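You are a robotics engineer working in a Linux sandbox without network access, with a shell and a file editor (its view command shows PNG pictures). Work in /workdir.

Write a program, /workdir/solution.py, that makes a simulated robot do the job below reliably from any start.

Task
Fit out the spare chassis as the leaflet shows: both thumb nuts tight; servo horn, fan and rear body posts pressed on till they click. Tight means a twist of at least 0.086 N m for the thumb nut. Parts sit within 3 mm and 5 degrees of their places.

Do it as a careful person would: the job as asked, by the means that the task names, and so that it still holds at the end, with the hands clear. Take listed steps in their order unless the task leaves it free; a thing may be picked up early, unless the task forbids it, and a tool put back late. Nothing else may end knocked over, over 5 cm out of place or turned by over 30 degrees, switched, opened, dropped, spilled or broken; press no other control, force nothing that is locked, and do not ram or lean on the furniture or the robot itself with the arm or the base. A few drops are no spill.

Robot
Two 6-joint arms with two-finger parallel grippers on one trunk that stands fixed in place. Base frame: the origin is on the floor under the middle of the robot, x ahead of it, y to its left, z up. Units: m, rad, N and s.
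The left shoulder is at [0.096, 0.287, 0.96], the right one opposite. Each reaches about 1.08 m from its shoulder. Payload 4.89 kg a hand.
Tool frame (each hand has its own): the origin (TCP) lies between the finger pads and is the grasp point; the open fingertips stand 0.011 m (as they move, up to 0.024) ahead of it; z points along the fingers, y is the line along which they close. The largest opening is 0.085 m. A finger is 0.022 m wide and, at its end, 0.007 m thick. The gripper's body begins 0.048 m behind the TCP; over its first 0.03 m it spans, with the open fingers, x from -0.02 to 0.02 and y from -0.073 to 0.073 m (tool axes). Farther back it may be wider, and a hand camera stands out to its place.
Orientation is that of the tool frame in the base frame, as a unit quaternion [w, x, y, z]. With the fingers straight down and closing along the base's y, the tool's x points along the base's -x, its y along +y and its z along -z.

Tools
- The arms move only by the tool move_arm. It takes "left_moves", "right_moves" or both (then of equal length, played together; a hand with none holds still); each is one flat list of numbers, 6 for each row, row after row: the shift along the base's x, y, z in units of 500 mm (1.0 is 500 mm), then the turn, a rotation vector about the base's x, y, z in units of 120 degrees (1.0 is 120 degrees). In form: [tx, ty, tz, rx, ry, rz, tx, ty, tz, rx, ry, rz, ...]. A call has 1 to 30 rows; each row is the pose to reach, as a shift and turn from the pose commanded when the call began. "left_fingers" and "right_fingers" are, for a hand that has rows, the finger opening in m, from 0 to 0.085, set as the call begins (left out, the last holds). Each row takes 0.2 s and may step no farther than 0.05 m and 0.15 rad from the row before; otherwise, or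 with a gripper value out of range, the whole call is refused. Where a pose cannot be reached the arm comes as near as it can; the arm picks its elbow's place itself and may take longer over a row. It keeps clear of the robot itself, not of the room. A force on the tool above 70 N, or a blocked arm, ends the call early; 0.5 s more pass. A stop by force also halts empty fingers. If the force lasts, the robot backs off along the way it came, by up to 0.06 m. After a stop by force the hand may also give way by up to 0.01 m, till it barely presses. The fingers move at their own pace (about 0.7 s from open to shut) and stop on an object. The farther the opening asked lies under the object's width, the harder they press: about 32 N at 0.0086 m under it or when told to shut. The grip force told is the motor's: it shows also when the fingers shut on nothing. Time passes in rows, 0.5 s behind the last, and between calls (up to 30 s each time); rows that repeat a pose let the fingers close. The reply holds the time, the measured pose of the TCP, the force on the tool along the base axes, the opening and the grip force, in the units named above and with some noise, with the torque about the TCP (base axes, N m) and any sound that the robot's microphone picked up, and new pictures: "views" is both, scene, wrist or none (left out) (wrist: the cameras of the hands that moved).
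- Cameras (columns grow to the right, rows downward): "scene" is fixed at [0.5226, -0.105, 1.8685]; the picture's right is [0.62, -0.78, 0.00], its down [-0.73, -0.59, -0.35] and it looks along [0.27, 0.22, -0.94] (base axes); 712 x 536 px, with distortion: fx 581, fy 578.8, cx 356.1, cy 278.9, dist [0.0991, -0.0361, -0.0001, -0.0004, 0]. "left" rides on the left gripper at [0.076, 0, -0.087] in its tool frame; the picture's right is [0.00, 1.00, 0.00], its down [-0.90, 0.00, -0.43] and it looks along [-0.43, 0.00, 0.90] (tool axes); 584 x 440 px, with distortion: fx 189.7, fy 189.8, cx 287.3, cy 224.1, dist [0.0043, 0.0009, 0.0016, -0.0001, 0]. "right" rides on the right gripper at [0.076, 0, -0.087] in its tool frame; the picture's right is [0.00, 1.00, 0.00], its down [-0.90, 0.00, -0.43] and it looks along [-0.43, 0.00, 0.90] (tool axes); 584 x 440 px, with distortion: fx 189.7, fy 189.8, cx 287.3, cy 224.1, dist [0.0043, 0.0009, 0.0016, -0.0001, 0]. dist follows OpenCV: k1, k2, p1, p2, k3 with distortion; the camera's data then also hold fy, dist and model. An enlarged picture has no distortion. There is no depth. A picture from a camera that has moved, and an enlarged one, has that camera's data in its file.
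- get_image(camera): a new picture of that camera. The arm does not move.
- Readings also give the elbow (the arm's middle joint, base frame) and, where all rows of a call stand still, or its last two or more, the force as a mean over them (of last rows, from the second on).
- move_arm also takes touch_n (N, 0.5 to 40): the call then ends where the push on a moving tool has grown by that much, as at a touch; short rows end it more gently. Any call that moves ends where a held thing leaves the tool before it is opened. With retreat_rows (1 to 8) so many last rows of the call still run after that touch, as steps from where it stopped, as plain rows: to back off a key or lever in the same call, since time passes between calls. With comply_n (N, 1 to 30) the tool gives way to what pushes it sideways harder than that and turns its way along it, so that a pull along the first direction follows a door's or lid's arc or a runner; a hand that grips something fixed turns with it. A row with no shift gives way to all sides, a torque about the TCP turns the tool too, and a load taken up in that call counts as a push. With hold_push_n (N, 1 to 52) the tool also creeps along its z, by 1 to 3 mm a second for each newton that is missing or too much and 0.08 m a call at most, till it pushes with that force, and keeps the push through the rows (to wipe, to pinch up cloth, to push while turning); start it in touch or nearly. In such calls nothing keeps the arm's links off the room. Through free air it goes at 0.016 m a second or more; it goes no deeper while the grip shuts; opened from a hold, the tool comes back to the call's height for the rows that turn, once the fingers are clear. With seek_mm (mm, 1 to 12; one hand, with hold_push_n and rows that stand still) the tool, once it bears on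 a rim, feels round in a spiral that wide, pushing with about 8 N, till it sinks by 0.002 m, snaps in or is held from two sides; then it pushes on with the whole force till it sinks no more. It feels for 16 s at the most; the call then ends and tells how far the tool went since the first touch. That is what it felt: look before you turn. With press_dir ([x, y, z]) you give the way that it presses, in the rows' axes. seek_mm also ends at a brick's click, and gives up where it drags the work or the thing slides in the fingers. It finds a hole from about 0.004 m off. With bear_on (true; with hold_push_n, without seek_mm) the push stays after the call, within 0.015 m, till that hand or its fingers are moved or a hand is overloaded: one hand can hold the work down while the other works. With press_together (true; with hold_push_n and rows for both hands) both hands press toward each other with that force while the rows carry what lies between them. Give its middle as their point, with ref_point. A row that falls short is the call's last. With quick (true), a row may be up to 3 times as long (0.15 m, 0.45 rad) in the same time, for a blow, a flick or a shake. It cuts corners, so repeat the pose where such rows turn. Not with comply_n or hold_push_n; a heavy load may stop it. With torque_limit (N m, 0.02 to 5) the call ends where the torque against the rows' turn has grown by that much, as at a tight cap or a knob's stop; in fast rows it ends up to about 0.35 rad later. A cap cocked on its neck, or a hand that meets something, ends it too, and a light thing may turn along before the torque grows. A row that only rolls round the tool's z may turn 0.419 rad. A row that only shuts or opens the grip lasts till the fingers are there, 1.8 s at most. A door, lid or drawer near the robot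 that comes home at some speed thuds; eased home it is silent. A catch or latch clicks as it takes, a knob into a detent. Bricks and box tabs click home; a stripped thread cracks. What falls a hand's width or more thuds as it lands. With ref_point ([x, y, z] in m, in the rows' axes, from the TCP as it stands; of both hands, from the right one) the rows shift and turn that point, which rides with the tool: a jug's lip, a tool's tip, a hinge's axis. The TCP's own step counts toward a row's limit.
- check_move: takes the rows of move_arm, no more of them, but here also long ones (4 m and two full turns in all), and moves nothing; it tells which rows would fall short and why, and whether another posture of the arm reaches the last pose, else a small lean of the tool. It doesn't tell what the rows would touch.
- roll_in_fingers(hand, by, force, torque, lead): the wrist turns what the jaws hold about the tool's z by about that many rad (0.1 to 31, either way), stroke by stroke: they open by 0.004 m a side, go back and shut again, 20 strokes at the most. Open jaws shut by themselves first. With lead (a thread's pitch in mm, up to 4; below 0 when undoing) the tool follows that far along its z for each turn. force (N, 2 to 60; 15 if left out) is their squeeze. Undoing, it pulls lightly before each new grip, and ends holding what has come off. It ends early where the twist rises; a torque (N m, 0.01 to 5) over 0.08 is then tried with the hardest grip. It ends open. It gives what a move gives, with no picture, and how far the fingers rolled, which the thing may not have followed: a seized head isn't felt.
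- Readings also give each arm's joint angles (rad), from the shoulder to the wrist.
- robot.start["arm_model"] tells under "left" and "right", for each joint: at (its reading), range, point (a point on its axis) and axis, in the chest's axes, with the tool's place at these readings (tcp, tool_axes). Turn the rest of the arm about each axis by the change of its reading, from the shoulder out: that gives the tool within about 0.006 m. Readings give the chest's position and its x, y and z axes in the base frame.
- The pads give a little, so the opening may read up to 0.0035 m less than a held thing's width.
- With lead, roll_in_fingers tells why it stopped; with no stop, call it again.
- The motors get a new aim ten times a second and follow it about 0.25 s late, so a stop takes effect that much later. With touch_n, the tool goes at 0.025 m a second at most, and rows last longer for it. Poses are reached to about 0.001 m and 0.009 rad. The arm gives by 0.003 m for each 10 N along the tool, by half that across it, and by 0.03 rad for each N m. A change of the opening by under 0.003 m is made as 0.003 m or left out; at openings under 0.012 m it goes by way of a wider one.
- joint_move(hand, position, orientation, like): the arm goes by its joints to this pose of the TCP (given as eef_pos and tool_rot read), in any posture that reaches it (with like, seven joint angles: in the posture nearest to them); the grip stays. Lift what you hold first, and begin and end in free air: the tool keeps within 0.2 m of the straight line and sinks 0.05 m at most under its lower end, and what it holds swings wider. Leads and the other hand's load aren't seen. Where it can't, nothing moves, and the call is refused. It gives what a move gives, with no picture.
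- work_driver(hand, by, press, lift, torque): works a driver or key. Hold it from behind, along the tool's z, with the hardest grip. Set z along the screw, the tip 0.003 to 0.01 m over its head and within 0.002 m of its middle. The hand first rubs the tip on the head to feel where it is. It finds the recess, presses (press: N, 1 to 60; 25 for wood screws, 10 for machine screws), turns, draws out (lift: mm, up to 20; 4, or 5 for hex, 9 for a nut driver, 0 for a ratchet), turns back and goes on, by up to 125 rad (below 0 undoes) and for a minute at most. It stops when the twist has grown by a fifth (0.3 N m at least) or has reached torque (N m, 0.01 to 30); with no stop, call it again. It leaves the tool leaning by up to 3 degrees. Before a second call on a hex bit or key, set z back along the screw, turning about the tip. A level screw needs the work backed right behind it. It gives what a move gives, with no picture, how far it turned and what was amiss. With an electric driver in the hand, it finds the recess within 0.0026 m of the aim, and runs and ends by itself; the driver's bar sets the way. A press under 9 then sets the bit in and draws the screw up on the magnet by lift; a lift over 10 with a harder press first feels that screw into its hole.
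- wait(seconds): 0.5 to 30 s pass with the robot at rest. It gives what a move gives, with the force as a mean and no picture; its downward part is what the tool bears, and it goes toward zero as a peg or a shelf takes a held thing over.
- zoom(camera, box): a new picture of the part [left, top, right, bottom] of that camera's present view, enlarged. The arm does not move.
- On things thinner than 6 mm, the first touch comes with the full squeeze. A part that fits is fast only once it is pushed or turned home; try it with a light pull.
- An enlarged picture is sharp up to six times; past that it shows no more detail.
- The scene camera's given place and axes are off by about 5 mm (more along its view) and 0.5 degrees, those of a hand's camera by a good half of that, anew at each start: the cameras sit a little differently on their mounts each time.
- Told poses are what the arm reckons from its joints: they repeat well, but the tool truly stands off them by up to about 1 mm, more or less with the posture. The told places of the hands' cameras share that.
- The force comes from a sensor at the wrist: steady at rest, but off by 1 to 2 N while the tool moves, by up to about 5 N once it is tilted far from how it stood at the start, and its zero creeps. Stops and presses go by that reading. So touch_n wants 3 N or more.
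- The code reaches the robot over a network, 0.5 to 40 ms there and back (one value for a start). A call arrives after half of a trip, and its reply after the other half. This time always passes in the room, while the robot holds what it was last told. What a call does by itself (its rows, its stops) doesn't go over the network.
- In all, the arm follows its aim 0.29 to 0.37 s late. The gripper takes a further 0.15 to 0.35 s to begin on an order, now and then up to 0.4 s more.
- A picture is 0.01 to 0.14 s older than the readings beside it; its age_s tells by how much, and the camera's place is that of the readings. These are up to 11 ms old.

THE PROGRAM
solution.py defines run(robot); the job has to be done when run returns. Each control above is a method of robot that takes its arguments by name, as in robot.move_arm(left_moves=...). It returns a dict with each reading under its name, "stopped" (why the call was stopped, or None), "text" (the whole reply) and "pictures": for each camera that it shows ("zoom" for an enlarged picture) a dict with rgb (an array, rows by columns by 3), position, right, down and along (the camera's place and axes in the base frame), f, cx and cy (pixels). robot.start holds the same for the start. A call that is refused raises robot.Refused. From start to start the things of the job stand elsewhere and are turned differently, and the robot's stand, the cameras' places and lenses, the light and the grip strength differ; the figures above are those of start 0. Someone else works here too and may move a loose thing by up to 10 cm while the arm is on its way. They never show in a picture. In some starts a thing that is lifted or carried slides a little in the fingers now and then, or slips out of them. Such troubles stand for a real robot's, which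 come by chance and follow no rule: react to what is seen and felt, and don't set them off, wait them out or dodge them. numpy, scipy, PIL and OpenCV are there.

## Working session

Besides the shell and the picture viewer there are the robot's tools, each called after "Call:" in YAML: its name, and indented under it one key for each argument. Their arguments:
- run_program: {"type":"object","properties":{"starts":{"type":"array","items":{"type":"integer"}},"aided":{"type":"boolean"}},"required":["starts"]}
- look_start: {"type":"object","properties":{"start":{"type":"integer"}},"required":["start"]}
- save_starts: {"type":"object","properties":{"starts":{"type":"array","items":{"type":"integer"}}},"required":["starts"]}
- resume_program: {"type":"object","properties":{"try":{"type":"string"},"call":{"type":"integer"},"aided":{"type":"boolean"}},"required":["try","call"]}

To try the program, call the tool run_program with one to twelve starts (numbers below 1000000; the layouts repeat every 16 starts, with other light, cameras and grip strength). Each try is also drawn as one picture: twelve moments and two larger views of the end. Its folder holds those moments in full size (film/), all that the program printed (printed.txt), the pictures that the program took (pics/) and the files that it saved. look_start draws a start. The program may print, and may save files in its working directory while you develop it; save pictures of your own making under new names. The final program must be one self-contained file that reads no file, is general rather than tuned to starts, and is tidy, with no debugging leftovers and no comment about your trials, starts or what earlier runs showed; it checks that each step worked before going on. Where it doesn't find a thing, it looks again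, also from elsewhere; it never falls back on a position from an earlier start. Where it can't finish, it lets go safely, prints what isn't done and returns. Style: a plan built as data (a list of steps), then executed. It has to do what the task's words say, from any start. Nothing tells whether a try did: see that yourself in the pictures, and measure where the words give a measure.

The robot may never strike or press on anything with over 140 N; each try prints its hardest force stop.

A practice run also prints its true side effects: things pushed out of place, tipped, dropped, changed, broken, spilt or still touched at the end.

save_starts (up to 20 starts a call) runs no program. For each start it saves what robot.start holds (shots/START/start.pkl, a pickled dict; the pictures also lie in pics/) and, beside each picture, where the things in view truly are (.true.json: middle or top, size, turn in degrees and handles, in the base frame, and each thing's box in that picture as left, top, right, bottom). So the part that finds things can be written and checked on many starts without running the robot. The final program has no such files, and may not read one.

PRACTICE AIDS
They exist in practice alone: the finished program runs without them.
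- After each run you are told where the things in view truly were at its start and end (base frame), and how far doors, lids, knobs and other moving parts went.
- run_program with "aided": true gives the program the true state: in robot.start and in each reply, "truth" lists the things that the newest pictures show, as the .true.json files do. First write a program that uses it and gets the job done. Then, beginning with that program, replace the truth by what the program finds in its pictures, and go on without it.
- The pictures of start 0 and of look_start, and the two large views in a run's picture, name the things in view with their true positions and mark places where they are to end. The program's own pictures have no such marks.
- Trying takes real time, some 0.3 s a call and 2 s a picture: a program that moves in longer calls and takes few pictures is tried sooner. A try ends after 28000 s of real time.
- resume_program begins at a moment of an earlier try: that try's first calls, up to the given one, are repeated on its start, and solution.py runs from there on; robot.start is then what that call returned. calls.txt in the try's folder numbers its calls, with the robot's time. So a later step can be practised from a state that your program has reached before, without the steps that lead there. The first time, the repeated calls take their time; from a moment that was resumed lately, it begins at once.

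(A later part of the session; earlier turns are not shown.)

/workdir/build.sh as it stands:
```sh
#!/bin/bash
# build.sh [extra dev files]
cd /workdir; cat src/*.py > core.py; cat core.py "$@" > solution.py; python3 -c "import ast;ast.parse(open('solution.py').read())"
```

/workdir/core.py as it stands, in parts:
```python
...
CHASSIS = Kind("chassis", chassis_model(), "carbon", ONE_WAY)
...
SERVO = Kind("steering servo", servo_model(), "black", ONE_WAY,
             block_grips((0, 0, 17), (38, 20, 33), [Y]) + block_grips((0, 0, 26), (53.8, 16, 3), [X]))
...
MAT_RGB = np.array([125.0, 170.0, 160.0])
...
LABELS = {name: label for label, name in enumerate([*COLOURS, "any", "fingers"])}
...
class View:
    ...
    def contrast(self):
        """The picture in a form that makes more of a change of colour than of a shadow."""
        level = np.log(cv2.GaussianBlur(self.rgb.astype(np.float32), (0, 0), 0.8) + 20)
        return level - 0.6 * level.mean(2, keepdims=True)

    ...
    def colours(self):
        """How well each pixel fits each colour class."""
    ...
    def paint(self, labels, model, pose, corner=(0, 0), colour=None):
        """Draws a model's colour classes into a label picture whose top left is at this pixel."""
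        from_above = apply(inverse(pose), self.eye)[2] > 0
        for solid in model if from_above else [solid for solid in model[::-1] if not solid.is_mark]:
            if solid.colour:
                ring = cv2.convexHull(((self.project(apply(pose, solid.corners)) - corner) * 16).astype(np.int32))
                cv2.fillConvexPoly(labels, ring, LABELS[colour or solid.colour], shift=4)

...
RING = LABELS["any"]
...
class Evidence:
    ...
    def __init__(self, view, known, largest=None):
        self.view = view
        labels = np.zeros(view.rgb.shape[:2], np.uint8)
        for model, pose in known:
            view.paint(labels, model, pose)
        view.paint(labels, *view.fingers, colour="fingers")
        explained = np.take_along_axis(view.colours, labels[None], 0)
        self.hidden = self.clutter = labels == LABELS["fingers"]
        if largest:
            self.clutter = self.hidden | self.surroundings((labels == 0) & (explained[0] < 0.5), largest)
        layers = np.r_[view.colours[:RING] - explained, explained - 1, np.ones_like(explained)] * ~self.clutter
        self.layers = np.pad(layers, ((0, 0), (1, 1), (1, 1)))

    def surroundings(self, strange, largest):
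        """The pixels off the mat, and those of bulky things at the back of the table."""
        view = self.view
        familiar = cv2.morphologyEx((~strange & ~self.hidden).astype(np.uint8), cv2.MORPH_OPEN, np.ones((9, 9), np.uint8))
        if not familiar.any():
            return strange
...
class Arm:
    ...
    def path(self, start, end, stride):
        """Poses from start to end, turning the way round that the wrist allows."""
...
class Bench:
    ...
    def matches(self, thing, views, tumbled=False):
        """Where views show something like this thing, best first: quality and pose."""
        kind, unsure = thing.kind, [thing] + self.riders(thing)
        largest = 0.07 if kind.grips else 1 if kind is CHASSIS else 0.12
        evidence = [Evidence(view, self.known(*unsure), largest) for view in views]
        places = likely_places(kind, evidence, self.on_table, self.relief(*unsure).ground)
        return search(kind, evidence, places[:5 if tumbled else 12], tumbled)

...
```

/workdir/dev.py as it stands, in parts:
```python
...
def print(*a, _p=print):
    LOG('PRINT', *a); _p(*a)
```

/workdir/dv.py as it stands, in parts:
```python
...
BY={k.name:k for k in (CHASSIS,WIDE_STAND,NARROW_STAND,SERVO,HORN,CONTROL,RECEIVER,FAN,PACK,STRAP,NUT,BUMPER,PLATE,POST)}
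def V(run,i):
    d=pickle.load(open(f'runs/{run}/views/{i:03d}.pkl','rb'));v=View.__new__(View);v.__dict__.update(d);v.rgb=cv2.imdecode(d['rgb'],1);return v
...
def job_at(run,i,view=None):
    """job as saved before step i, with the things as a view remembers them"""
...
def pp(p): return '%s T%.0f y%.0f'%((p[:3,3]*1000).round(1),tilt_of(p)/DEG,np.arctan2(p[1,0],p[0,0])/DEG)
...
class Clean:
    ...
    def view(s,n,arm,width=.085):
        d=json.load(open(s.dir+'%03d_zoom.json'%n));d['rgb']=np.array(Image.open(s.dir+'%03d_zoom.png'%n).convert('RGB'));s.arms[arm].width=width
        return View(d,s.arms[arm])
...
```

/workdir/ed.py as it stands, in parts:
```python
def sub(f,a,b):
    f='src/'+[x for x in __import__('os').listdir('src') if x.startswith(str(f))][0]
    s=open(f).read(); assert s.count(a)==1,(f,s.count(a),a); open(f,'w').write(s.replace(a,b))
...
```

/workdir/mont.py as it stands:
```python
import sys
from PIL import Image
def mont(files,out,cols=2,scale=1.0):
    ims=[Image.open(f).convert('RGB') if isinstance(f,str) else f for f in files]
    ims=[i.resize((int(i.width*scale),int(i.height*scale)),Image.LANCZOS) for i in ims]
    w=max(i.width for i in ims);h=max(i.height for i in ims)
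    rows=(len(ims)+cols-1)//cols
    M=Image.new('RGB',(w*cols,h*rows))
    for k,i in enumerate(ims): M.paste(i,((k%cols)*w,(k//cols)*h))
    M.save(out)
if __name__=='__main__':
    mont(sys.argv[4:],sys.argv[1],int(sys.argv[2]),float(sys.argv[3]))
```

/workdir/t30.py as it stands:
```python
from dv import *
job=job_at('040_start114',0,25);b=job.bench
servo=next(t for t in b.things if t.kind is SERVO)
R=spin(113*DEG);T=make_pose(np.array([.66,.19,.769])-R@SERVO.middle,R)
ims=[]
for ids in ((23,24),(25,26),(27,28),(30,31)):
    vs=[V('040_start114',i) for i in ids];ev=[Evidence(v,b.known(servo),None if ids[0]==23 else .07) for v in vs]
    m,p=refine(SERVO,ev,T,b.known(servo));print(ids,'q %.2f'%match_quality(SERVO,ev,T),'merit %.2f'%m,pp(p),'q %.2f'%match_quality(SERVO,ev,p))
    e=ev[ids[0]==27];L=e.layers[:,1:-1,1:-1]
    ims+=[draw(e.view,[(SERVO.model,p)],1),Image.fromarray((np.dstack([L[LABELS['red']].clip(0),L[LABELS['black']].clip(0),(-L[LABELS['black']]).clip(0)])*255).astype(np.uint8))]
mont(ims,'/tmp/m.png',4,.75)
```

View /tmp/m.png

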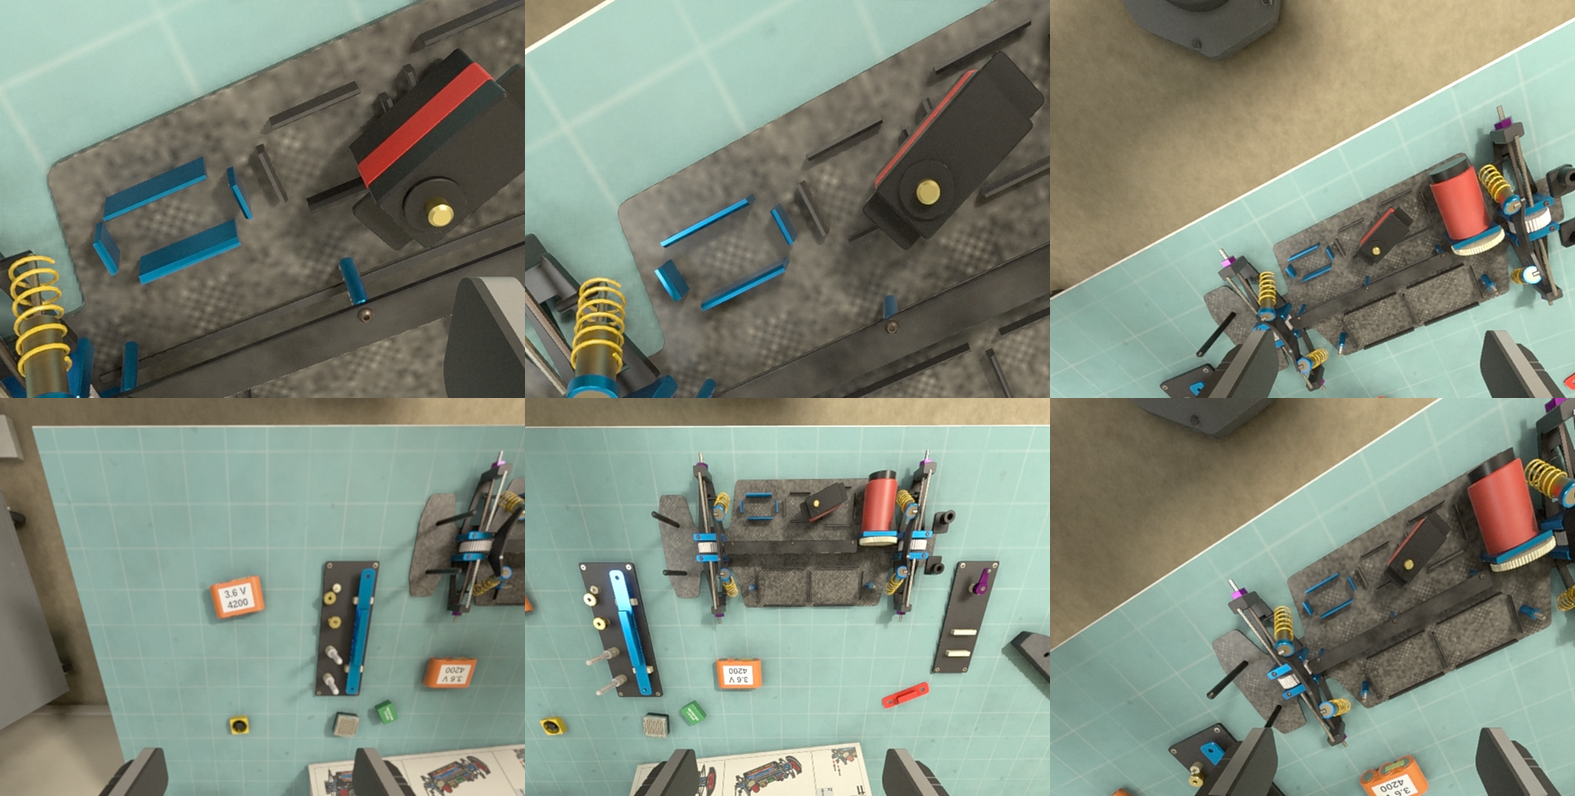

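```bash
cd /workdir && cat src/20_models.py
```

```text
# ---------------------------------------------------------------------------- models
# A part's origin is under its middle. The chassis has x to the rear and y to the motor's side.

BOTH = (1, -1)


def servo_model():
    body = rect(40, 20, 1.4)
    bands = [Solid(colour, prism(body, bottom, top), tint=True)
             for colour, bottom, top in (("black", 0.4, 12), ("red", 12, 23), ("black", 23, 33.4))]
    return [Solid(None, prism(body, 0, 33.8, 0.8)), *bands, Solid("black", prism(rect(53.8, 17.9, 2), 25, 27.3, 0.4)),
            Solid("black", prism(circle(14.6, -10), 33, 36, 0.4)), Solid("gold", prism(circle(5.9, -10), 35, 41, 0.7))]


def horn_model():
    return [Solid("purple", prism(circle(15), 0, 11, 0.6)),
            Solid("purple", prism(np.r_[circle(11.4), circle(6.6, 0, -21.7)], 6, 10, 0.4)),
            rough("steel", prism(circle(5.6), 10.5, 12, 0.6)), rough("steel", prism(circle(4.6, 0, -21), 11, 15.8, 1.3))]


def control_model():
    sink = rect(37.2, 35.2, 2)
    ridges = [rect(2.4, 21.5, x=16.2 * s) for s in BOTH] + [rect(21.5, 2.4, y=16.2 * s) for s in BOTH]
    return ([Solid("black", prism(rect(38, 36, 2), 0, 11, 0.6)), rough("mirror", prism(sink, 11, 17.8)),
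             Solid("steel", flat(sink, 17.8))] + [rough("steel", prism(ridge, 17, 21)) for ridge in ridges])


def receiver_model():
    return [Solid("green", prism(rect(34, 26, 1.8), 0, 17, 0.75))]


def fan_model():
    return [Solid("yellow", prism(rect(29.5, 29.5, 2.7), 0, 11.7, 0.4)), Solid("black", flat(circle(26.7), 11.7))]


def pack_model():
    cells = np.r_[circle(23.1, 23, 11.55), circle(23.1, -23, 11.55)]
    return [Solid("orange", along_y(prism(cells, -21.95, 21.95, 1.2))), Solid("white", flat(rect(44.4, 30.4), 23.1))]


def ribbed_model(colour, outline, thickness, rib, hole, hole_x):
    return ([Solid(colour, prism(outline, 0, thickness, 0.4))]
            + [Solid("any", flat(circle(hole, hole_x * s), thickness)) for s in BOTH]
            + [Solid(colour, prism(rect(rib, 12, 2), 1.2, 12, 0.9)), Solid(colour, flat(rect(rib - 1, 11, 1.5), 12))])


def nut_model():
    return [Solid("gold", np.r_[prism(circle(14.6), 0, 11, 0.5), prism(circle(15.9), 1.3, 9.8)]),
            Solid("any", flat(circle(5.9), 11))]


def bumper_model():
    y = np.linspace(-74, 74, 15)
    outline = np.r_[np.c_[-21 + 20.4 * abs(y / 74) ** 2.41, y], rect(6, 148, 3, 18)]
    return [Solid("foam", prism(outline, 0, 22, 0.8))] + [Solid("black", flat(circle(7.5, 5, 28 * s), 22)) for s in BOTH]


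def post_model():
    return [rough("any", prism(circle(6), -10, 0.1)), Solid("white", prism(circle(12.8), 0, 9.6, 0.3)),
            Solid("white", prism(circle(7.3), 1, 53.2, 1.4))]


def pocket_model(colour, x, y, length, width, end_wall, side_wall, height):
    walls = ([rect(1.6, end_wall, x=x + s * (length / 2 + 0.8), y=y) for s in BOTH]
             + [rect(side_wall, 1.6, x=x, y=y + s * (width / 2 + 0.8)) for s in BOTH])
    return [Solid(colour, prism(wall, 2, height, 0.3)) for wall in walls]


def axle_model(end):
    x, solids = 129.2 * end, []
    for s in BOTH:
        tower = [(0, 28), (17 * s, 28), (35 * s, 59), (33 * s, 63), (28 * s, 63), (0, 48)]
        solids += [rough("any", prism([(x - 18, 15 * s), (x + 18, 15 * s), (x + 8, 72 * s), (x - 8, 72 * s)], 5, 10)),
                   rough("any", rod((x, 12 * s, 20), (x, 70 * s, 20), 3.5)),
                   Solid("steel", rod((x, 70 * s, 20), (x, 93.8 * s, 20), 4)),
                   Solid("purple", along_y(prism(circle(13.3, x, 20, 6), *sorted((79.2 * s, 83.9 * s))))),
                   Solid("black", prism(rect(13.9, 10, 2, x, 74 * s), 4.5, 35.6, 1)),
                   Solid("blue", prism(rect(35.2, 7, 1, x, 11.5 * s), 2, 31.8, 1)),
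                   Solid("steel", rod((x, 14.8 * s, 33.1), (x, 72 * s, 37.1), 3.1)),
                   rough("any", rod((107.8 * end, 55.5 * s, 15.5), (107.8 * end, 29.7 * s, 56.7), 14)),
                   rough("black", along_x(prism(tower, 114.3 * end - 1.6, 114.3 * end + 1.6)))]
    return solids + [Solid("white", along_y(prism(circle(32.3, x, 20), -5, 5)))]


def chassis_model():
    nose = mirrored([(-198.1, 33.9), (-191, 56.9), (-187.5, 60), (-163.5, 60), (-160.3, 58.1), (-150.6, 28)])
    deck = mirrored([(-105.4, 27), (-94.7, 71), (-91.1, 74), (96.9, 74), (100.7, 71), (109.5, 27)])
    solids = [rough("black", prism(rect(320, 44), 0, 3)), Solid("carbon", prism(nose, 0, 3, 0.3)),
              Solid("carbon", prism(deck, 0, 3, 0.3)), Solid("carbon", prism(rect(40, 43.2, 3, 146.1), 0, 3, 0.3))]
    solids += pocket_model("blue", -66.1, 45, 41.8, 22.1, 11.7, 31.7, 15)
    solids += pocket_model("black", -15, 45, 35.7, 27.6, 17.9, 26.2, 6.8)
    solids += pocket_model("black", 32.2, 44.9, 39.6, 37.5, 27.6, 31.3, 6.8)
    for s in BOTH:
        solids += pocket_model("black", 36.3 * s, -46.6, 70, 46.5, 37, 60.3, 6.8)
        solids += [Solid("blue", prism(circle(7.4, 81.1 * s, -46.5), 2, 26, 0.4)),
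                   Solid("steel", prism(circle(4, 81.1 * s, -46.5), 20, 37.9, 0.7))]
    solids += [Solid("black", prism(rect(164.4, 13.9, 2, -26.1), 26.2, 28.6, 0.3)),
               Solid("black", along_y(prism(circle(30.9, 80.1, 22.1, 32), 63, 72, 0.5))),
               Solid("red", along_y(prism(circle(36.1, 80.1, 22.1, 32), 14.1, 64, 0.5))),
               Solid("blue", prism(rect(39.6, 4.8, 1, 80.1, 11.5), 2, 40.7, 1)),
               rough("cream", along_y(prism(circle(47, 82, 29, 32), 2, 8.7)))]
    solids += axle_model(-1) + axle_model(1)
    for s in BOTH:
        solids += [Solid("black", prism(rect(17.8, 21.6, 2, 156.2, 23 * s), 26.1, 32.2, 0.5)),
                   Solid("black", prism(circle(12.9, 158.2, 27 * s), 28, 44, 0.4)),
                   Solid("black", prism(circle(6, -174.1, 28 * s), 2, 72, 1.6))]
    return solids


def stand_model(plate, rests, pegs):
    return ([Solid("black", prism(plate, 0, 6, 0.4))] + [Solid("cream", prism(rest, 5, 16, 0.4)) for rest in rests]
            + [Solid("cream", prism(circle(diameter, x, y), 5, top, 0.3)) for diameter, x, y, top in pegs])


def fingertip(width):
    """How far the fingertips stand ahead of the TCP at this opening."""
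    gap = width / MM
    return (np.sqrt(57.15 ** 2 - (gap / 2 - 5) ** 2) - 32.7 + 0.59 * (gap / 85) ** 2) * MM


PAD = np.array([(-10.93, -37.5), (10.93, -37.5)] + [(s * (5.93 + 5 * np.cos(angle)), 5 * np.sin(angle) - 5)
                                                   for s in BOTH for angle in np.linspace(0, 90, 5) * DEG])


@lru_cache(maxsize=64)
def finger_model(width):
    tip, gap = fingertip(width) / MM, width / MM / 2
    solids = []
    for s in BOTH:
        def link(outline, breadth):
            return rough("any", along_x(prism(np.multiply(outline, [s, 1]), -breadth / 2, breadth / 2)))

        at = np.array([gap, tip])
        solids += [Solid("any", along_y(prism(PAD + [0, tip], *sorted((s * gap, s * (gap + 6.5)))))),
                   link(at + [(3, -7), (10, -7), (13.5, -11), (14.5, -36), (3, -36)], 16),
                   link(at + [(1.5, -40), (15, -36), (31, -46), (31, -57), (1.5, -50)], 28),
                   link(np.r_[circle(12, gap + 7.5, tip - 44.5, 8), circle(12, 13.2, -77.5, 8)], 39),
                   link(np.r_[circle(12, gap + 25.5, tip - 51, 8), [(64 + gap / 4, tip - 66), (60, -92), (20, -92)]], 28)]
    return solids


HAND_BODY = [rough("any", prism(rect(75, 76, 20), -100, -66)), rough("any", prism(circle(84), -200, -100)),
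             rough("any", np.r_[prism(rect(36, 32, x=82), -116, -82), prism(rect(10, 16, x=38), -140, -124)])]


def turns_about_z(count):
    return [spin(2 * np.pi * step / count) for step in range(count)]


@dataclass(eq=False)
class Kind:
    """What a thing looks like and how it may be held.

    key is its most telling colour. Each grip is the axis that the fingers close along, the block
    (middle, size, in mm) that they then bear on, and its rotation vector in degrees. Makeshift grips
    only serve to fetch a part nearer or to turn it over. squash is how far a soft part is squeezed,
    and friction the push that the grip passes on without sliding. A two-faced part has the same
    outline from above and below, but belongs only one way up.
    """
    name: str
    model: list
    key: str
    symmetries: list
    grips: list = field(default_factory=list)
    makeshift_grips: list = field(default_factory=list)
    squash: float = 0.0
    friction: float = 22.0
    two_faced: bool = False

    @cached_property
    def corners(self):
        corners = np.concatenate([solid.corners for solid in self.model])
        return corners[ConvexHull(corners).vertices]

    @cached_property
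    def size(self):
        return np.ptp(self.corners, axis=0)

    @cached_property
    def middle(self):
        return self.corners.min(0) + self.size / 2

    @property
    def radius(self):
        return np.linalg.norm(self.size) / 2

    def twin_of(self, pose, near):
        """Of the poses in which the part sits just the same, the one turned most like another."""
        return max((pose @ make_pose(rotation=symmetry) for symmetry in self.symmetries),
                   key=lambda twin: np.sum(twin[:3, :3] * near[:3, :3]))

    def gap(self, pose, other):
        """Distance and angle between two poses, whichever way round the part may sit."""
        if self.symmetries is ROUND:
            return difference(pose, other)[0], tilt_of(inverse(other) @ pose)
        return difference(pose, self.twin_of(other, pose))

    def overturned(self, pose, thickness=None):
        """The pose upside down, with the lowest so much of the part in the same place."""
        return pose @ make_pose(UP * (thickness or self.size[Z]), turn([np.pi, 0, 0]))


X, Y, Z = range(3)
ONE_WAY, TWO_WAY, FOUR_WAY, ROUND = map(turns_about_z, (1, 2, 4, 24))


def block_grips(middle, size, axes=(X, Y), slant=0, skew=0):
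    """Grips on a block, which may be slanted about y, or skewed about z, by so much either way."""
    return [(axis, tuple(spin(skew * s * DEG) @ middle), size, (0, slant * s, skew * s))
            for axis in axes for s in BOTH[:2 if slant or skew else 1]]


CHASSIS = Kind("chassis", chassis_model(), "carbon", ONE_WAY)
WIDE_STAND = Kind("wide stand", stand_model(
    rect(199, 74, 3), [rect(8, 28, 0.5, 50 * s, 19.5) for s in BOTH],
    [(diameter, x, -19.5, top) for x in (-66, -22) for diameter, top in ((10.2, 14.5), (3, 19))]
    + [(13.3, x, -19.5, 17) for x in (22, 66)]), "black", ONE_WAY)
NARROW_STAND = Kind("narrow stand", stand_model(
    rect(159, 54, 3), [rect(6, 34, 0.5, x) for x in (14, 46)], [(11.2, -46.5, 0, 16)]), "black", ONE_WAY)
SERVO = Kind("steering servo", servo_model(), "black", ONE_WAY,
             block_grips((0, 0, 17), (38, 20, 33), [Y]) + block_grips((0, 0, 26), (53.8, 16, 3), [X]))
HORN = Kind("servo horn", horn_model(), "purple", ONE_WAY, block_grips((0, 3.5, 5.5), (15, 3, 10), [X], skew=15),
            block_grips((0, 0, 6), (12, 12, 12), [Z]), friction=10)
CONTROL = Kind("speed control", control_model(), "steel", TWO_WAY, block_grips((0, 0, 9), (38, 36, 18)))
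RECEIVER = Kind("receiver", receiver_model(), "green", TWO_WAY, block_grips((0, 0, 8.5), (34, 26, 17)))
FAN = Kind("fan", fan_model(), "yellow", FOUR_WAY, block_grips((0, 0, 5.85), (29.5, 29.5, 11.7), [Y]), two_faced=True)
PACK = Kind("battery pack", pack_model(), "orange", TWO_WAY,
            block_grips((0, 0, 11.6), (60, 45, 23.2), [Y]) + block_grips((0, 0, 11.6), (69, 42, 5), [X]))
STRAP = Kind("battery strap", ribbed_model("blue", rect(180, 18, 5.5), 2.4, 80, 5, 81), "blue", TWO_WAY,
             block_grips((0, 0, 7.2), (78, 12, 9.6), [Y]),
             block_grips((0, 0, 6), (78, 12, 12), [Z]) + block_grips((0, 0, 1.2), (170, 18, 2.4), [Y]))
NUT = Kind("thumb nut", nut_model(), "gold", ROUND, block_grips((0, 0, 5.5), (3, 16, 10), [Y]), two_faced=True)
BUMPER = Kind("foam bumper", bumper_model(), "foam", ONE_WAY, block_grips((0, 0, 11), (42, 30, 22), [X]),
              block_grips((0, 0, 11), (44.5, 30, 14), [X], 10) + block_grips((0, 0, 11), (46, 30, 9.6), [X], 16)
              + block_grips((0, 0, 11), (38, 60, 22), [Z]), squash=6 * MM, two_faced=True)
PLATE = Kind("bumper plate", ribbed_model("red", rect(78, 22, 5.3), 2.5, 31.6, 7.5, 28), "red", TWO_WAY,
             block_grips((0, 0, 7.25), (31.6, 12, 9.5)),
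             block_grips((0, 0, 6), (30, 12, 12), [Z]) + block_grips((0, 0, 1.25), (78, 22, 2.5)))
POST = Kind("body post", post_model(), "white", ROUND, block_grips((0, 0, 31), (3, 7.3, 42), [Y]))
```

```bash
cd /workdir && export OMP_NUM_THREADS=1 && cat > t32.py <<'E'
from dv import *
import os
for run in sorted(os.listdir('runs')):
    if run[:3] not in('040','032','029') or not os.path.isdir(f'runs/{run}/views'): continue
    n=len(os.listdir(f'runs/{run}/views'));rows=[]
    for i in range(9,n,5):
        try:v=V(run,i)
        except Exception: continue
        lab=np.zeros(v.rgb.shape[:2],np.uint8)
        th=[(BY[n_],p) for n_,p,h,s in v.things if p is not None and h is None]
        if not th or th[0][0] is not CHASSIS: continue
        for k,p in sorted(th,key=lambda t:(bool(t[0].grips),t[1][2,3])): v.paint(lab,k.model,p)
        if any(h is not None for n_,p,h,s in v.things): continue
        v.paint(lab,*v.fingers,colour='fingers')
        smooth = cv2.GaussianBlur(v.rgb.astype(np.float32), (0, 0), 0.8)
        level = np.log(smooth * (MAT_RGB / v.mat_rgb).astype(np.float32) + 12).mean(2)
        c=lab==LABELS['carbon'];b=lab==LABELS['black']
        if c.sum()>5000: rows.append(np.r_[np.percentile(level[c],[10,25,50,90]),np.percentile(level[b],[25,50,75]) if b.any() else [np.nan]*3])
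    rows=np.array(rows)
    if len(rows): print(run,len(rows),'med',np.nanmedian(rows,0).round(2),'min50 %.2f max50 %.2f'%(rows[:,2].min(),rows[:,2].max()))
E
python3 t32.py; cat dev.py | head -120; cat o.py; cat flip.py
```

```text
029_start54 6 med [3.82 4.07 4.27 4.59 3.71 3.97 4.2 ] min50 3.77 max50 4.29
029_start55 6 med [3.61 3.81 3.99 4.58 3.64 4.02 4.27] min50 3.84 max50 4.39
029_start56 8 med [3.5  3.76 4.01 4.42 3.56 3.9  4.08] min50 3.85 max50 4.36
029_start57 9 med [3.54 3.79 4.12 4.43 3.69 3.9  4.01] min50 3.73 max50 4.40
029_start58 6 med [3.7  3.88 4.18 4.59 3.76 3.94 4.07] min50 3.99 max50 4.36
029_start59 7 med [3.45 3.68 3.94 4.45 3.64 3.93 4.03] min50 3.43 max50 4.33
029_start60 5 med [3.49 3.82 4.18 4.45 3.57 3.94 4.05] min50 4.04 max50 4.28
029_start61 5 med [3.46 3.76 4.01 4.49 3.65 4.02 4.35] min50 3.72 max50 4.19
029_start62 9 med [3.57 3.83 4.16 4.55 3.7  4.   4.11] min50 3.61 max50 4.45
029_start63 19 med [3.46 3.81 4.07 4.47 3.51 3.94 4.09] min50 3.75 max50 4.42
029_start64 7 med [3.62 3.88 4.1  4.47 3.75 3.92 4.07] min50 3.77 max50 4.28
029_start68 6 med [3.62 3.77 4.05 4.45 3.76 3.97 4.14] min50 3.82 max50 4.35
032_start65 5 med [3.52 3.74 4.05 4.62 3.67 4.04 4.24] min50 3.90 max50 4.25
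032_start66 5 med [3.68 3.88 4.11 4.75 3.72 4.   4.37] min50 3.95 max50 4.65
032_start67 5 med [3.62 3.83 4.26 4.65 3.82 4.02 4.22] min50 4.02 max50 4.46
032_start69 6 med [3.58 3.83 4.02 4.48 3.62 3.88 4.03] min50 3.81 max50 4.36
032_start70 10 med [3.76 3.94 4.24 4.64 3.78 4.1  4.27] min50 3.96 max50 4.51
032_start71 8 med [3.76 3.94 4.06 4.53 4.09 4.13 4.32] min50 3.81 max50 4.46
032_start72 5 med [3.55 3.77 3.99 4.47 3.59 3.92 4.07] min50 3.65 max50 4.32
032_start73 10 med [3.54 3.82 4.07 4.3  3.47 3.82 3.99] min50 3.69 max50 4.29
032_start74 8 med [3.59 3.83 4.   4.35 3.62 4.04 4.15] min50 3.72 max50 4.40
032_start75 6 med [3.33 3.53 3.94 4.63 3.54 3.97 4.2 ] min50 3.71 max50 4.41
032_start79 10 med [3.56 3.77 4.05 4.44 3.76 4.   4.08] min50 3.88 max50 4.54
032_start80 4 med [3.54 3.84 4.11 4.6  3.56 3.92 4.05] min50 4.02 max50 4.26
040_start101 8 med [3.49 3.67 3.91 4.34 3.7  3.87 3.98] min50 3.84 max50 4.39
040_start105 11 med [3.53 3.83 4.17 4.54 3.8  3.99 4.13] min50 3.67 max50 4.39
040_start106 9 med [3.68 3.85 4.11 4.51 3.51 3.85 4.06] min50 3.77 max50 4.53
040_start107 8 med [3.51 3.77 4.03 4.49 3.63 3.92 4.08] min50 3.62 max50 4.38
040_start108 5 med [3.46 3.77 4.12 4.44 3.68 3.99 4.13] min50 4.03 max50 4.21
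040_start109 8 med [3.56 3.82 4.07 4.47 3.71 3.94 4.13] min50 3.67 max50 4.43
040_start110 10 med [3.58 3.79 4.03 4.4  3.63 3.83 4.05] min50 3.69 max50 4.29
040_start111 56 med [3.39 3.66 4.01 4.43 3.84 4.   4.14] min50 3.58 max50 4.34
040_start112 6 med [3.61 3.78 4.   4.42 3.62 3.88 4.  ] min50 3.76 max50 4.25
040_start113 5 med [3.58 3.82 4.18 4.57 3.63 4.05 4.29] min50 3.91 max50 4.30
040_start114 24 med [3.8  4.07 4.34 4.58 3.86 4.04 4.18] min50 4.23 max50 4.49
040_start115 7 med [3.62 3.77 3.97 4.43 3.61 4.02 4.21] min50 3.89 max50 4.42


# ======== development harness
import pickle, time, traceback, functools, os, io
np.set_printoptions(precision=2, suppress=True, linewidth=200)
_D = dict(n=0, views=0, t0=time.time(), log=None, truth=None)
def LOG(*a):
    if _D['log'] is None: _D['log'] = open('log.txt', 'w')
    _D['log'].write(' '.join(map(str, a)) + '\n'); _D['log'].flush()
def _pp(p): return '%s T%.1f y%.1f' % ((p[:3, 3] * 1000).round(1), tilt_of(p) / DEG, np.arctan2(p[1, 0], p[0, 0]) / DEG)
_call = Arm.call
def _call2(self, control, **a):
    r = _call(self, control, **a); _D['n'] += 1; R = self.readings
    if control != 'zoom':
        o = ' '.join(str(len(v) // 6) if k.endswith('moves') else '%s=%s' % (k.replace('left_', '').replace('right_', '')[:5], np.round(v, 4).tolist() if not isinstance(v, (str, bool)) else v) for k, v in a.items() if k not in ('hand', 'press_dir'))
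        if control != 'wait' or r or R.get('sound'):
            LOG('  #%d %.0fs %s %s -> %s L%.0f F%s Mz%.2f w%.1f g%.0f' % (_D['n'], R['t'], control[:4], o, (self.pose[:3, 3] * 1000).round(1), lean_of(self.pose) / DEG,
                self.force.round(1), R[self.name + '_moment'][2], self.width * 1000, R[self.name + '_grasp_force']), 'TOUCH' if r and 'as much as was asked' in r else r or '',
                ' | '.join(l for l in R['text'].split('\n') if l and not l.startswith(('t:', 'left_', 'right_', 'chest', 'left joints', 'right joints', 'stopped in row'))))
    return r
Arm.call = _call2
_look = Arm.look
def _look2(self, *a, **k):
    v = _look(self, *a, **k); v.index = _D['views']; _D['views'] += 1
    d = dict(v.__dict__); d['rgb'] = cv2.imencode('.png', v.rgb)[1]; d['truth'] = self.readings.get('truth'); d['call'] = _D['n']
    d['things'] = [(t.kind.name, t.pose, t.held, t.step and t.step.name) for t in _D['job'].bench.things]
    os.makedirs('views', exist_ok=True); pickle.dump(d, open('views/%03d.pkl' % v.index, 'wb'))
    LOG('  view %d zoom %.1f' % (v.index, v.focal / 190))
    return v
Arm.look = _look2
def _show(x):
    if isinstance(x, Thing): return x.kind.name
    if isinstance(x, Step): return x.name
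    if isinstance(x, Arm): return x.name
    if isinstance(x, Kind): return x.name
    if isinstance(x, View): return 'v%d' % x.index
    if isinstance(x, Route): return '%s c%.1f lean %.0f/%.0f w%.0f/%.0f/%.0f' % (x.arm.name, x.cost, lean_of(x.source @ x.grasp) / DEG, lean_of(x.target @ x.grasp) / DEG, x.width / MM, x.opening / MM, x.release / MM)
    if isinstance(x, np.ndarray) and x.shape == (4, 4): return _pp(x)
    if isinstance(x, (float, np.floating)): return '%.3g' % x
    if isinstance(x, (bool, np.bool_, int, str)) or x is None: return str(x)
    if isinstance(x, tuple): return ' '.join(map(_show, x))
    return ''
def _trace(f, before=False):
    @functools.wraps(f)
    def g(*a, **k):
        if before: LOG('>', f.__name__, *map(_show, a))
        t = time.process_time()
        try: r = f(*a, **k)
        except Trouble as e:
            LOG('!', f.__name__, e); raise
        if not before or r is not None: LOG('=', f.__name__, *map(_show, a), '->', _show(r), '[%.0fs]' % (time.process_time() - t) if time.process_time() - t > 2 else '')
        return r
    return g
for _n in [n for n in vars(Job) if callable(getattr(Job, n)) and n not in ('__init__', 'go', 'sight', 'height_left', 'follow_held', 'follow_chassis', 'refit', 'guesses', 'sits', 'still_held', 'is_fast', 'shows_in_hand', 'touch_down', 'stroke_start', 'views_of', 'let_go', 'park', 'carry', 'learn_held')]:
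    setattr(Job, _n, _trace(getattr(Job, _n), True))
Bench.route = _trace(Bench.route); Bench.place_aside = _trace(Bench.place_aside); locate = _trace(locate); mount_error = _trace(mount_error)
_mt = Bench.matches
def _mt2(self, thing, views, tumbled=False):
    t = time.process_time(); r = _mt(self, thing, views, tumbled)
    LOG('  matches', thing.kind.name, 'tumbled' * tumbled, ' | '.join('%.2f %s' % (q, _pp(p)) for q, p in r[:2]), '[%.0fs]' % (time.process_time() - t)); return r
Bench.matches = _mt2
_fe = fit_edges
def fit_edges(sights, pose, *a, **k):
    p, s = _fe(sights, pose, *a, **k)
    import sys
    who = sys._getframe(1).f_code.co_name
    if who not in ('<listcomp>', 'refine', 'mount_error', 'follow_held', '<genexpr>'):
        ax = k.get('axes', np.eye(3))
        L = sys._getframe(1).f_locals; name = (L.get('thing') or L.get('part')).kind.name
        LOG('  fit %s %s share %.2f d%s r%s -> %s' % (who, name, s, ((p - pose)[:3, 3] @ ax * 1000).round(2), (turn_vector(p[:3, :3] @ pose[:3, :3].T) @ ax / DEG).round(2), _pp(p)))
    _D['shares'].append(s)
    return p, s
_D['shares'] = []
_fh = Job.follow_held
def _fh2(self, view, part):
    _D['shares'] = []
    h = part.held; s = _fh(self, view, part); g = part.held
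    LOG('  held %s share %.2f/%.2f d%s r%s' % (part.kind.name, _D['shares'][0], max(_D['shares'][1:]), ((g - h)[:3, 3] * 1000).round(2), (turn_vector(g[:3, :3] @ h[:3, :3].T) / DEG).round(2))); return s
Job.follow_held = _fh2
_cf = Job.confirm
def _cf2(self, part, step, height=0.0, leeway=1.0):
    _D['shares'] = []
    try: _cf(self, part, step, height, leeway)
    finally:
        d, a = part.kind.gap(part.pose, raised(self.bench.place_of(step), height)); LOG('  confirmed', step.name, 'shares', np.round(_D['shares'][1:3], 2), 'off %.1f %.1f' % (d / MM, a / DEG))
Job.confirm = _cf2
_hl = Job.height_left
def _hl2(self, *a):
    r = _hl(self, *a)
    if _D.get('left') != round(r * 1000, 1): LOG('  left %.1f' % (r * 1000))
    _D['left'] = round(r * 1000, 1); return r
Job.height_left = _hl2
def _save(job, tag):
    st = dict(n=_D['n'], views=_D['views'], active=job.active and job.active.name, mat=job.bench.mat, clutter=job.bench.clutter, shown_free=job.bench.shown_free,
              job={k: v for k, v in vars(job).items() if k not in ('readings', 'arms', 'bench', 'active')},
              things=[{k: (v.name if k == 'step' and v else v) for k, v in vars(t).items() if k != 'kind'} for t in job.bench.things],
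              arms={n: {k: v for k, v in vars(a).items() if k not in ('robot', 'readings')} for n, a in job.arms.items()},
              readings={k: v for k, v in job.readings.items() if k != 'pictures'})
    os.makedirs('states', exist_ok=True); pickle.dump(st, open('states/%s.pkl' % tag, 'wb')); LOG('STATE', tag, 'call', _D['n'])
def _load(robot, path):
    st = pickle.load(open(path, 'rb')); job = Job(type('R', (), dict(start=dict(st['readings'], pictures={n: d['lens'] for n, d in st['arms'].items()})))); job.__dict__.update(st['job'])
    for n, d in st['arms'].items():
        a = job.arms[n]; a.__dict__.update(d); a.robot = robot
    job.active = job.arms.get(st['active']); job.bench.mat, job.bench.clutter = st['mat'], st['clutter']; job.bench.shown_free = st.get('shown_free', st['clutter'] < TABLE + 0.1)
    for t, d in zip(job.bench.things, st['things']):
        t.__dict__.update(d); t.step = next((s for s in PLAN if s.name == d['step']), None)
    _D.update(n=st['n'], views=st['views']); return job
_KINDS = {'spare chassis': CHASSIS, 'saddle pack': PACK, 'battery strap': STRAP, 'steering servo': SERVO, 'radio receiver': RECEIVER, 'speed control': CONTROL, 'foam bumper': BUMPER, 'bumper plate': PLATE, 'thumb nut': NUT, 'body post': POST, 'servo horn': HORN, 'cooling fan': FAN}
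def _verdict(truth):
    T = [t for t in truth if t['name'] in _KINDS]
    c = next(t for t in T if t['name'] == 'spare chassis'); R = spin(c['yaw'] * DEG)
    C = make_pose(np.array(c['centre']) * [1, 1, 0] + UP * TABLE + R @ [0.016, 0, 0], R); out = []
    for step in PLAN:
        P = C @ step.place if step.base is CHASSIS else C @ next(s for s in PLAN if s.kind is step.base).place @ step.place
        m = apply(P, step.kind.middle); t = min((t for t in T if _KINDS[t['name']] is step.kind), key=lambda t: np.linalg.norm(t['centre'] - m), default=None)
        if t is None: out.append(step.name + ' ?'); continue
        d = (t['centre'] - m) @ R * 1000; n = len(step.kind.symmetries); a = (t['yaw'] - np.arctan2(P[1, 0], P[0, 0]) / DEG + 180 / n) % (360 / n) - 180 / n
        out.append('%s%s %s y%.0f T%.0f' % ('**' if np.linalg.norm(d) > 2.5 or t['tilt'] > 3 or (n < 9 and abs(a) > 3) else '', step.name.split()[-1], ','.join('%.0f' % x for x in d), a * (n < 9), t['tilt']))
    return '; '.join(out)
RESUME, UNTIL, SKIP = None, 99, ()
LEAST_SHARES = LEAST_SHARES[:8]

FLIPS = [BUMPER]
_rfu = right_face_up
_INV = set()
def right_face_up(kind, views, pose, expected):
    if kind is BUMPER and abs(pose[2, 2]) > .85: LOG('  mottling %.1f' % (1000 * mottling(views, max(pose, kind.overturned(pose), key=lambda t: t[2, 2]))))
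    p = _rfu(kind, views, pose, expected)
    if kind in _INV and (kind is RECEIVER or abs(pose[2, 2]) > .85): p = kind.overturned(p)
    T = [round(t['tilt']) for t in _D['job'].readings.get('truth') or [] if _KINDS.get(t['name']) is kind]
    LOG('  face', kind.name, _pp(p), 'true tilt', T)
    return p
_co = Job.carry_out
def _co2(self, step):
    if step.kind in FLIPS:
        part = next(t for t in self.bench.things if t.kind is step.kind)
        if step.kind is not FAN: _INV.add(step.kind)
        part.pose = step.kind.overturned(part.pose)
        for _ in range(8):
            try:
                self.find(part)
                if tilt_of(part.pose) < .3: break
                route, final = self.choose_route(part, step)
                self.pick(part, route); self.lift(route.arm, 0.015); self.set_down(route.arm, part, route.target, route.release)
            except Trouble as t:
                print('flipping', t); self.recover(part)
        _INV.clear(); LOG('FLIPPED', step.name)
    _co(self, step)
Job.carry_out = _co2
```

```bash
cd /workdir && export OMP_NUM_THREADS=1 && cat ed.py && python3 - <<'E'
from ed import *
sub('35','''        layers = np.r_[view.colours[:RING] - explained, explained - 1, np.ones_like(explained)] * ~self.clutter
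        self.layers = np.pad(layers, ((0, 0), (1, 1), (1, 1)))
''','''        layers = np.r_[view.colours[:RING] - explained, explained - 1, np.ones_like(explained)]
        deck = labels == LABELS["carbon"]
        if deck.any():  # on the carbon, black and steel tell only by being darker and lighter
            lighter = view.contrast.sum(2)[deck] - np.median(view.contrast.sum(2)[deck])
            for colour, sign in (("black", -1), ("steel", 1)):
                layers[LABELS[colour], deck] += np.clip((sign * lighter - 0.15) / 0.25, 0, 1) * explained[0, deck]
        self.layers = np.pad(layers * ~self.clutter, ((0, 0), (1, 1), (1, 1)))
''')
E
cp core.py /tmp/core_before.py; ./build.sh; python3 t30.py; cat > t33.py <<'E'
from dv import *
job=job_at('040_start114',0,25);b=job.bench
servo=next(t for t in b.things if t.kind is SERVO);servo.pose=None
for ids in ((25,26),(27,28,29),(30,31),(32,33)):
    vs=[V('040_start114',i) for i in ids]
    for tum in (False,True):
        print(ids,tum,' | '.join('%.2f %s'%(q,pp(p)) for q,p in b.matches(servo,vs,tum)[:4]))
E
python3 t33.py
```

```text
def sub(f,a,b):
    f='src/'+[x for x in __import__('os').listdir('src') if x.startswith(str(f))][0]
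    s=open(f).read(); assert s.count(a)==1,(f,s.count(a),a); open(f,'w').write(s.replace(a,b))
def between(f,a,b,new):
    f='src/'+[x for x in __import__('os').listdir('src') if x.startswith(str(f))][0]
    s=open(f).read(); assert s.count(a)==1,(f,s.count(a),a); i=s.index(a); j=s.index(b,i+1); open(f,'w').write(s[:i]+new+s[j:])
(23, 24) q 0.82 merit 0.84 [660.  191.2 748.4] T0 y113 q 0.85
(25, 26) q 0.74 merit 0.79 [659.6 191.4 748.6] T0 y112 q 0.76
(27, 28) q 0.64 merit 0.80 [659.  191.  748.1] T0 y113 q 0.58
(30, 31) q 0.74 merit 0.85 [659.2 191.2 749.8] T0 y113 q 0.74
(25, 26) False 0.77 [660.4 191.4 747.5] T0 y112 | 0.77 [660.8 191.8 747.5] T0 y112
(25, 26) True 0.76 [656.7 191.3 750.6] T7 y113 | 0.73 [654.2 193.4 751.4] T12 y112 | 0.57 [663.2 217.1 776.8] T165 y41
(27, 28, 29) False 0.69 [720.2 144.  740. ] T0 y92 | 0.68 [668.6 175.9 740. ] T0 y-45 | 0.67 [668.1 176.2 740. ] T0 y-48 | 0.67 [720.6 142.  747.5] T0 y88
(27, 28, 29) True 0.77 [722.8 140.9 784.4] T173 y90 | 0.76 [722.5 146.5 780. ] T175 y90 | 0.58 [662.1 194.6 746.4] T14 y115
(30, 31) False 0.74 [659.2 191.  750.5] T0 y112 | 0.74 [659.3 190.4 753.5] T0 y113 | 0.63 [668.  178.3 740. ] T0 y-63 | 0.50 [662.3 208.9 740. ] T0 y-145
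(30, 31) True 0.67 [665.  188.3 782.1] T163 y115 | 0.54 [661.2 218.9 775.2] T153 y171 | 0.52 [661.6 211.9 775.7] T143 y170
(32, 33) False 0.50 [664.9 189.4 740. ] T0 y100 | 0.41 [659.6 208.2 740. ] T0 y102 | 0.23 [731.5 269.2 740. ] T0 y160
(32, 33) True 0.47 [661.7 201.1 780.5] T152 y-80 | 0.39 [725.2 257.6 743.5] T19 y91 | 0.38 [723.6 256.7 744.1] T17 y90 | 0.26 [718.3  74.8 753.3] T30 y-113
```

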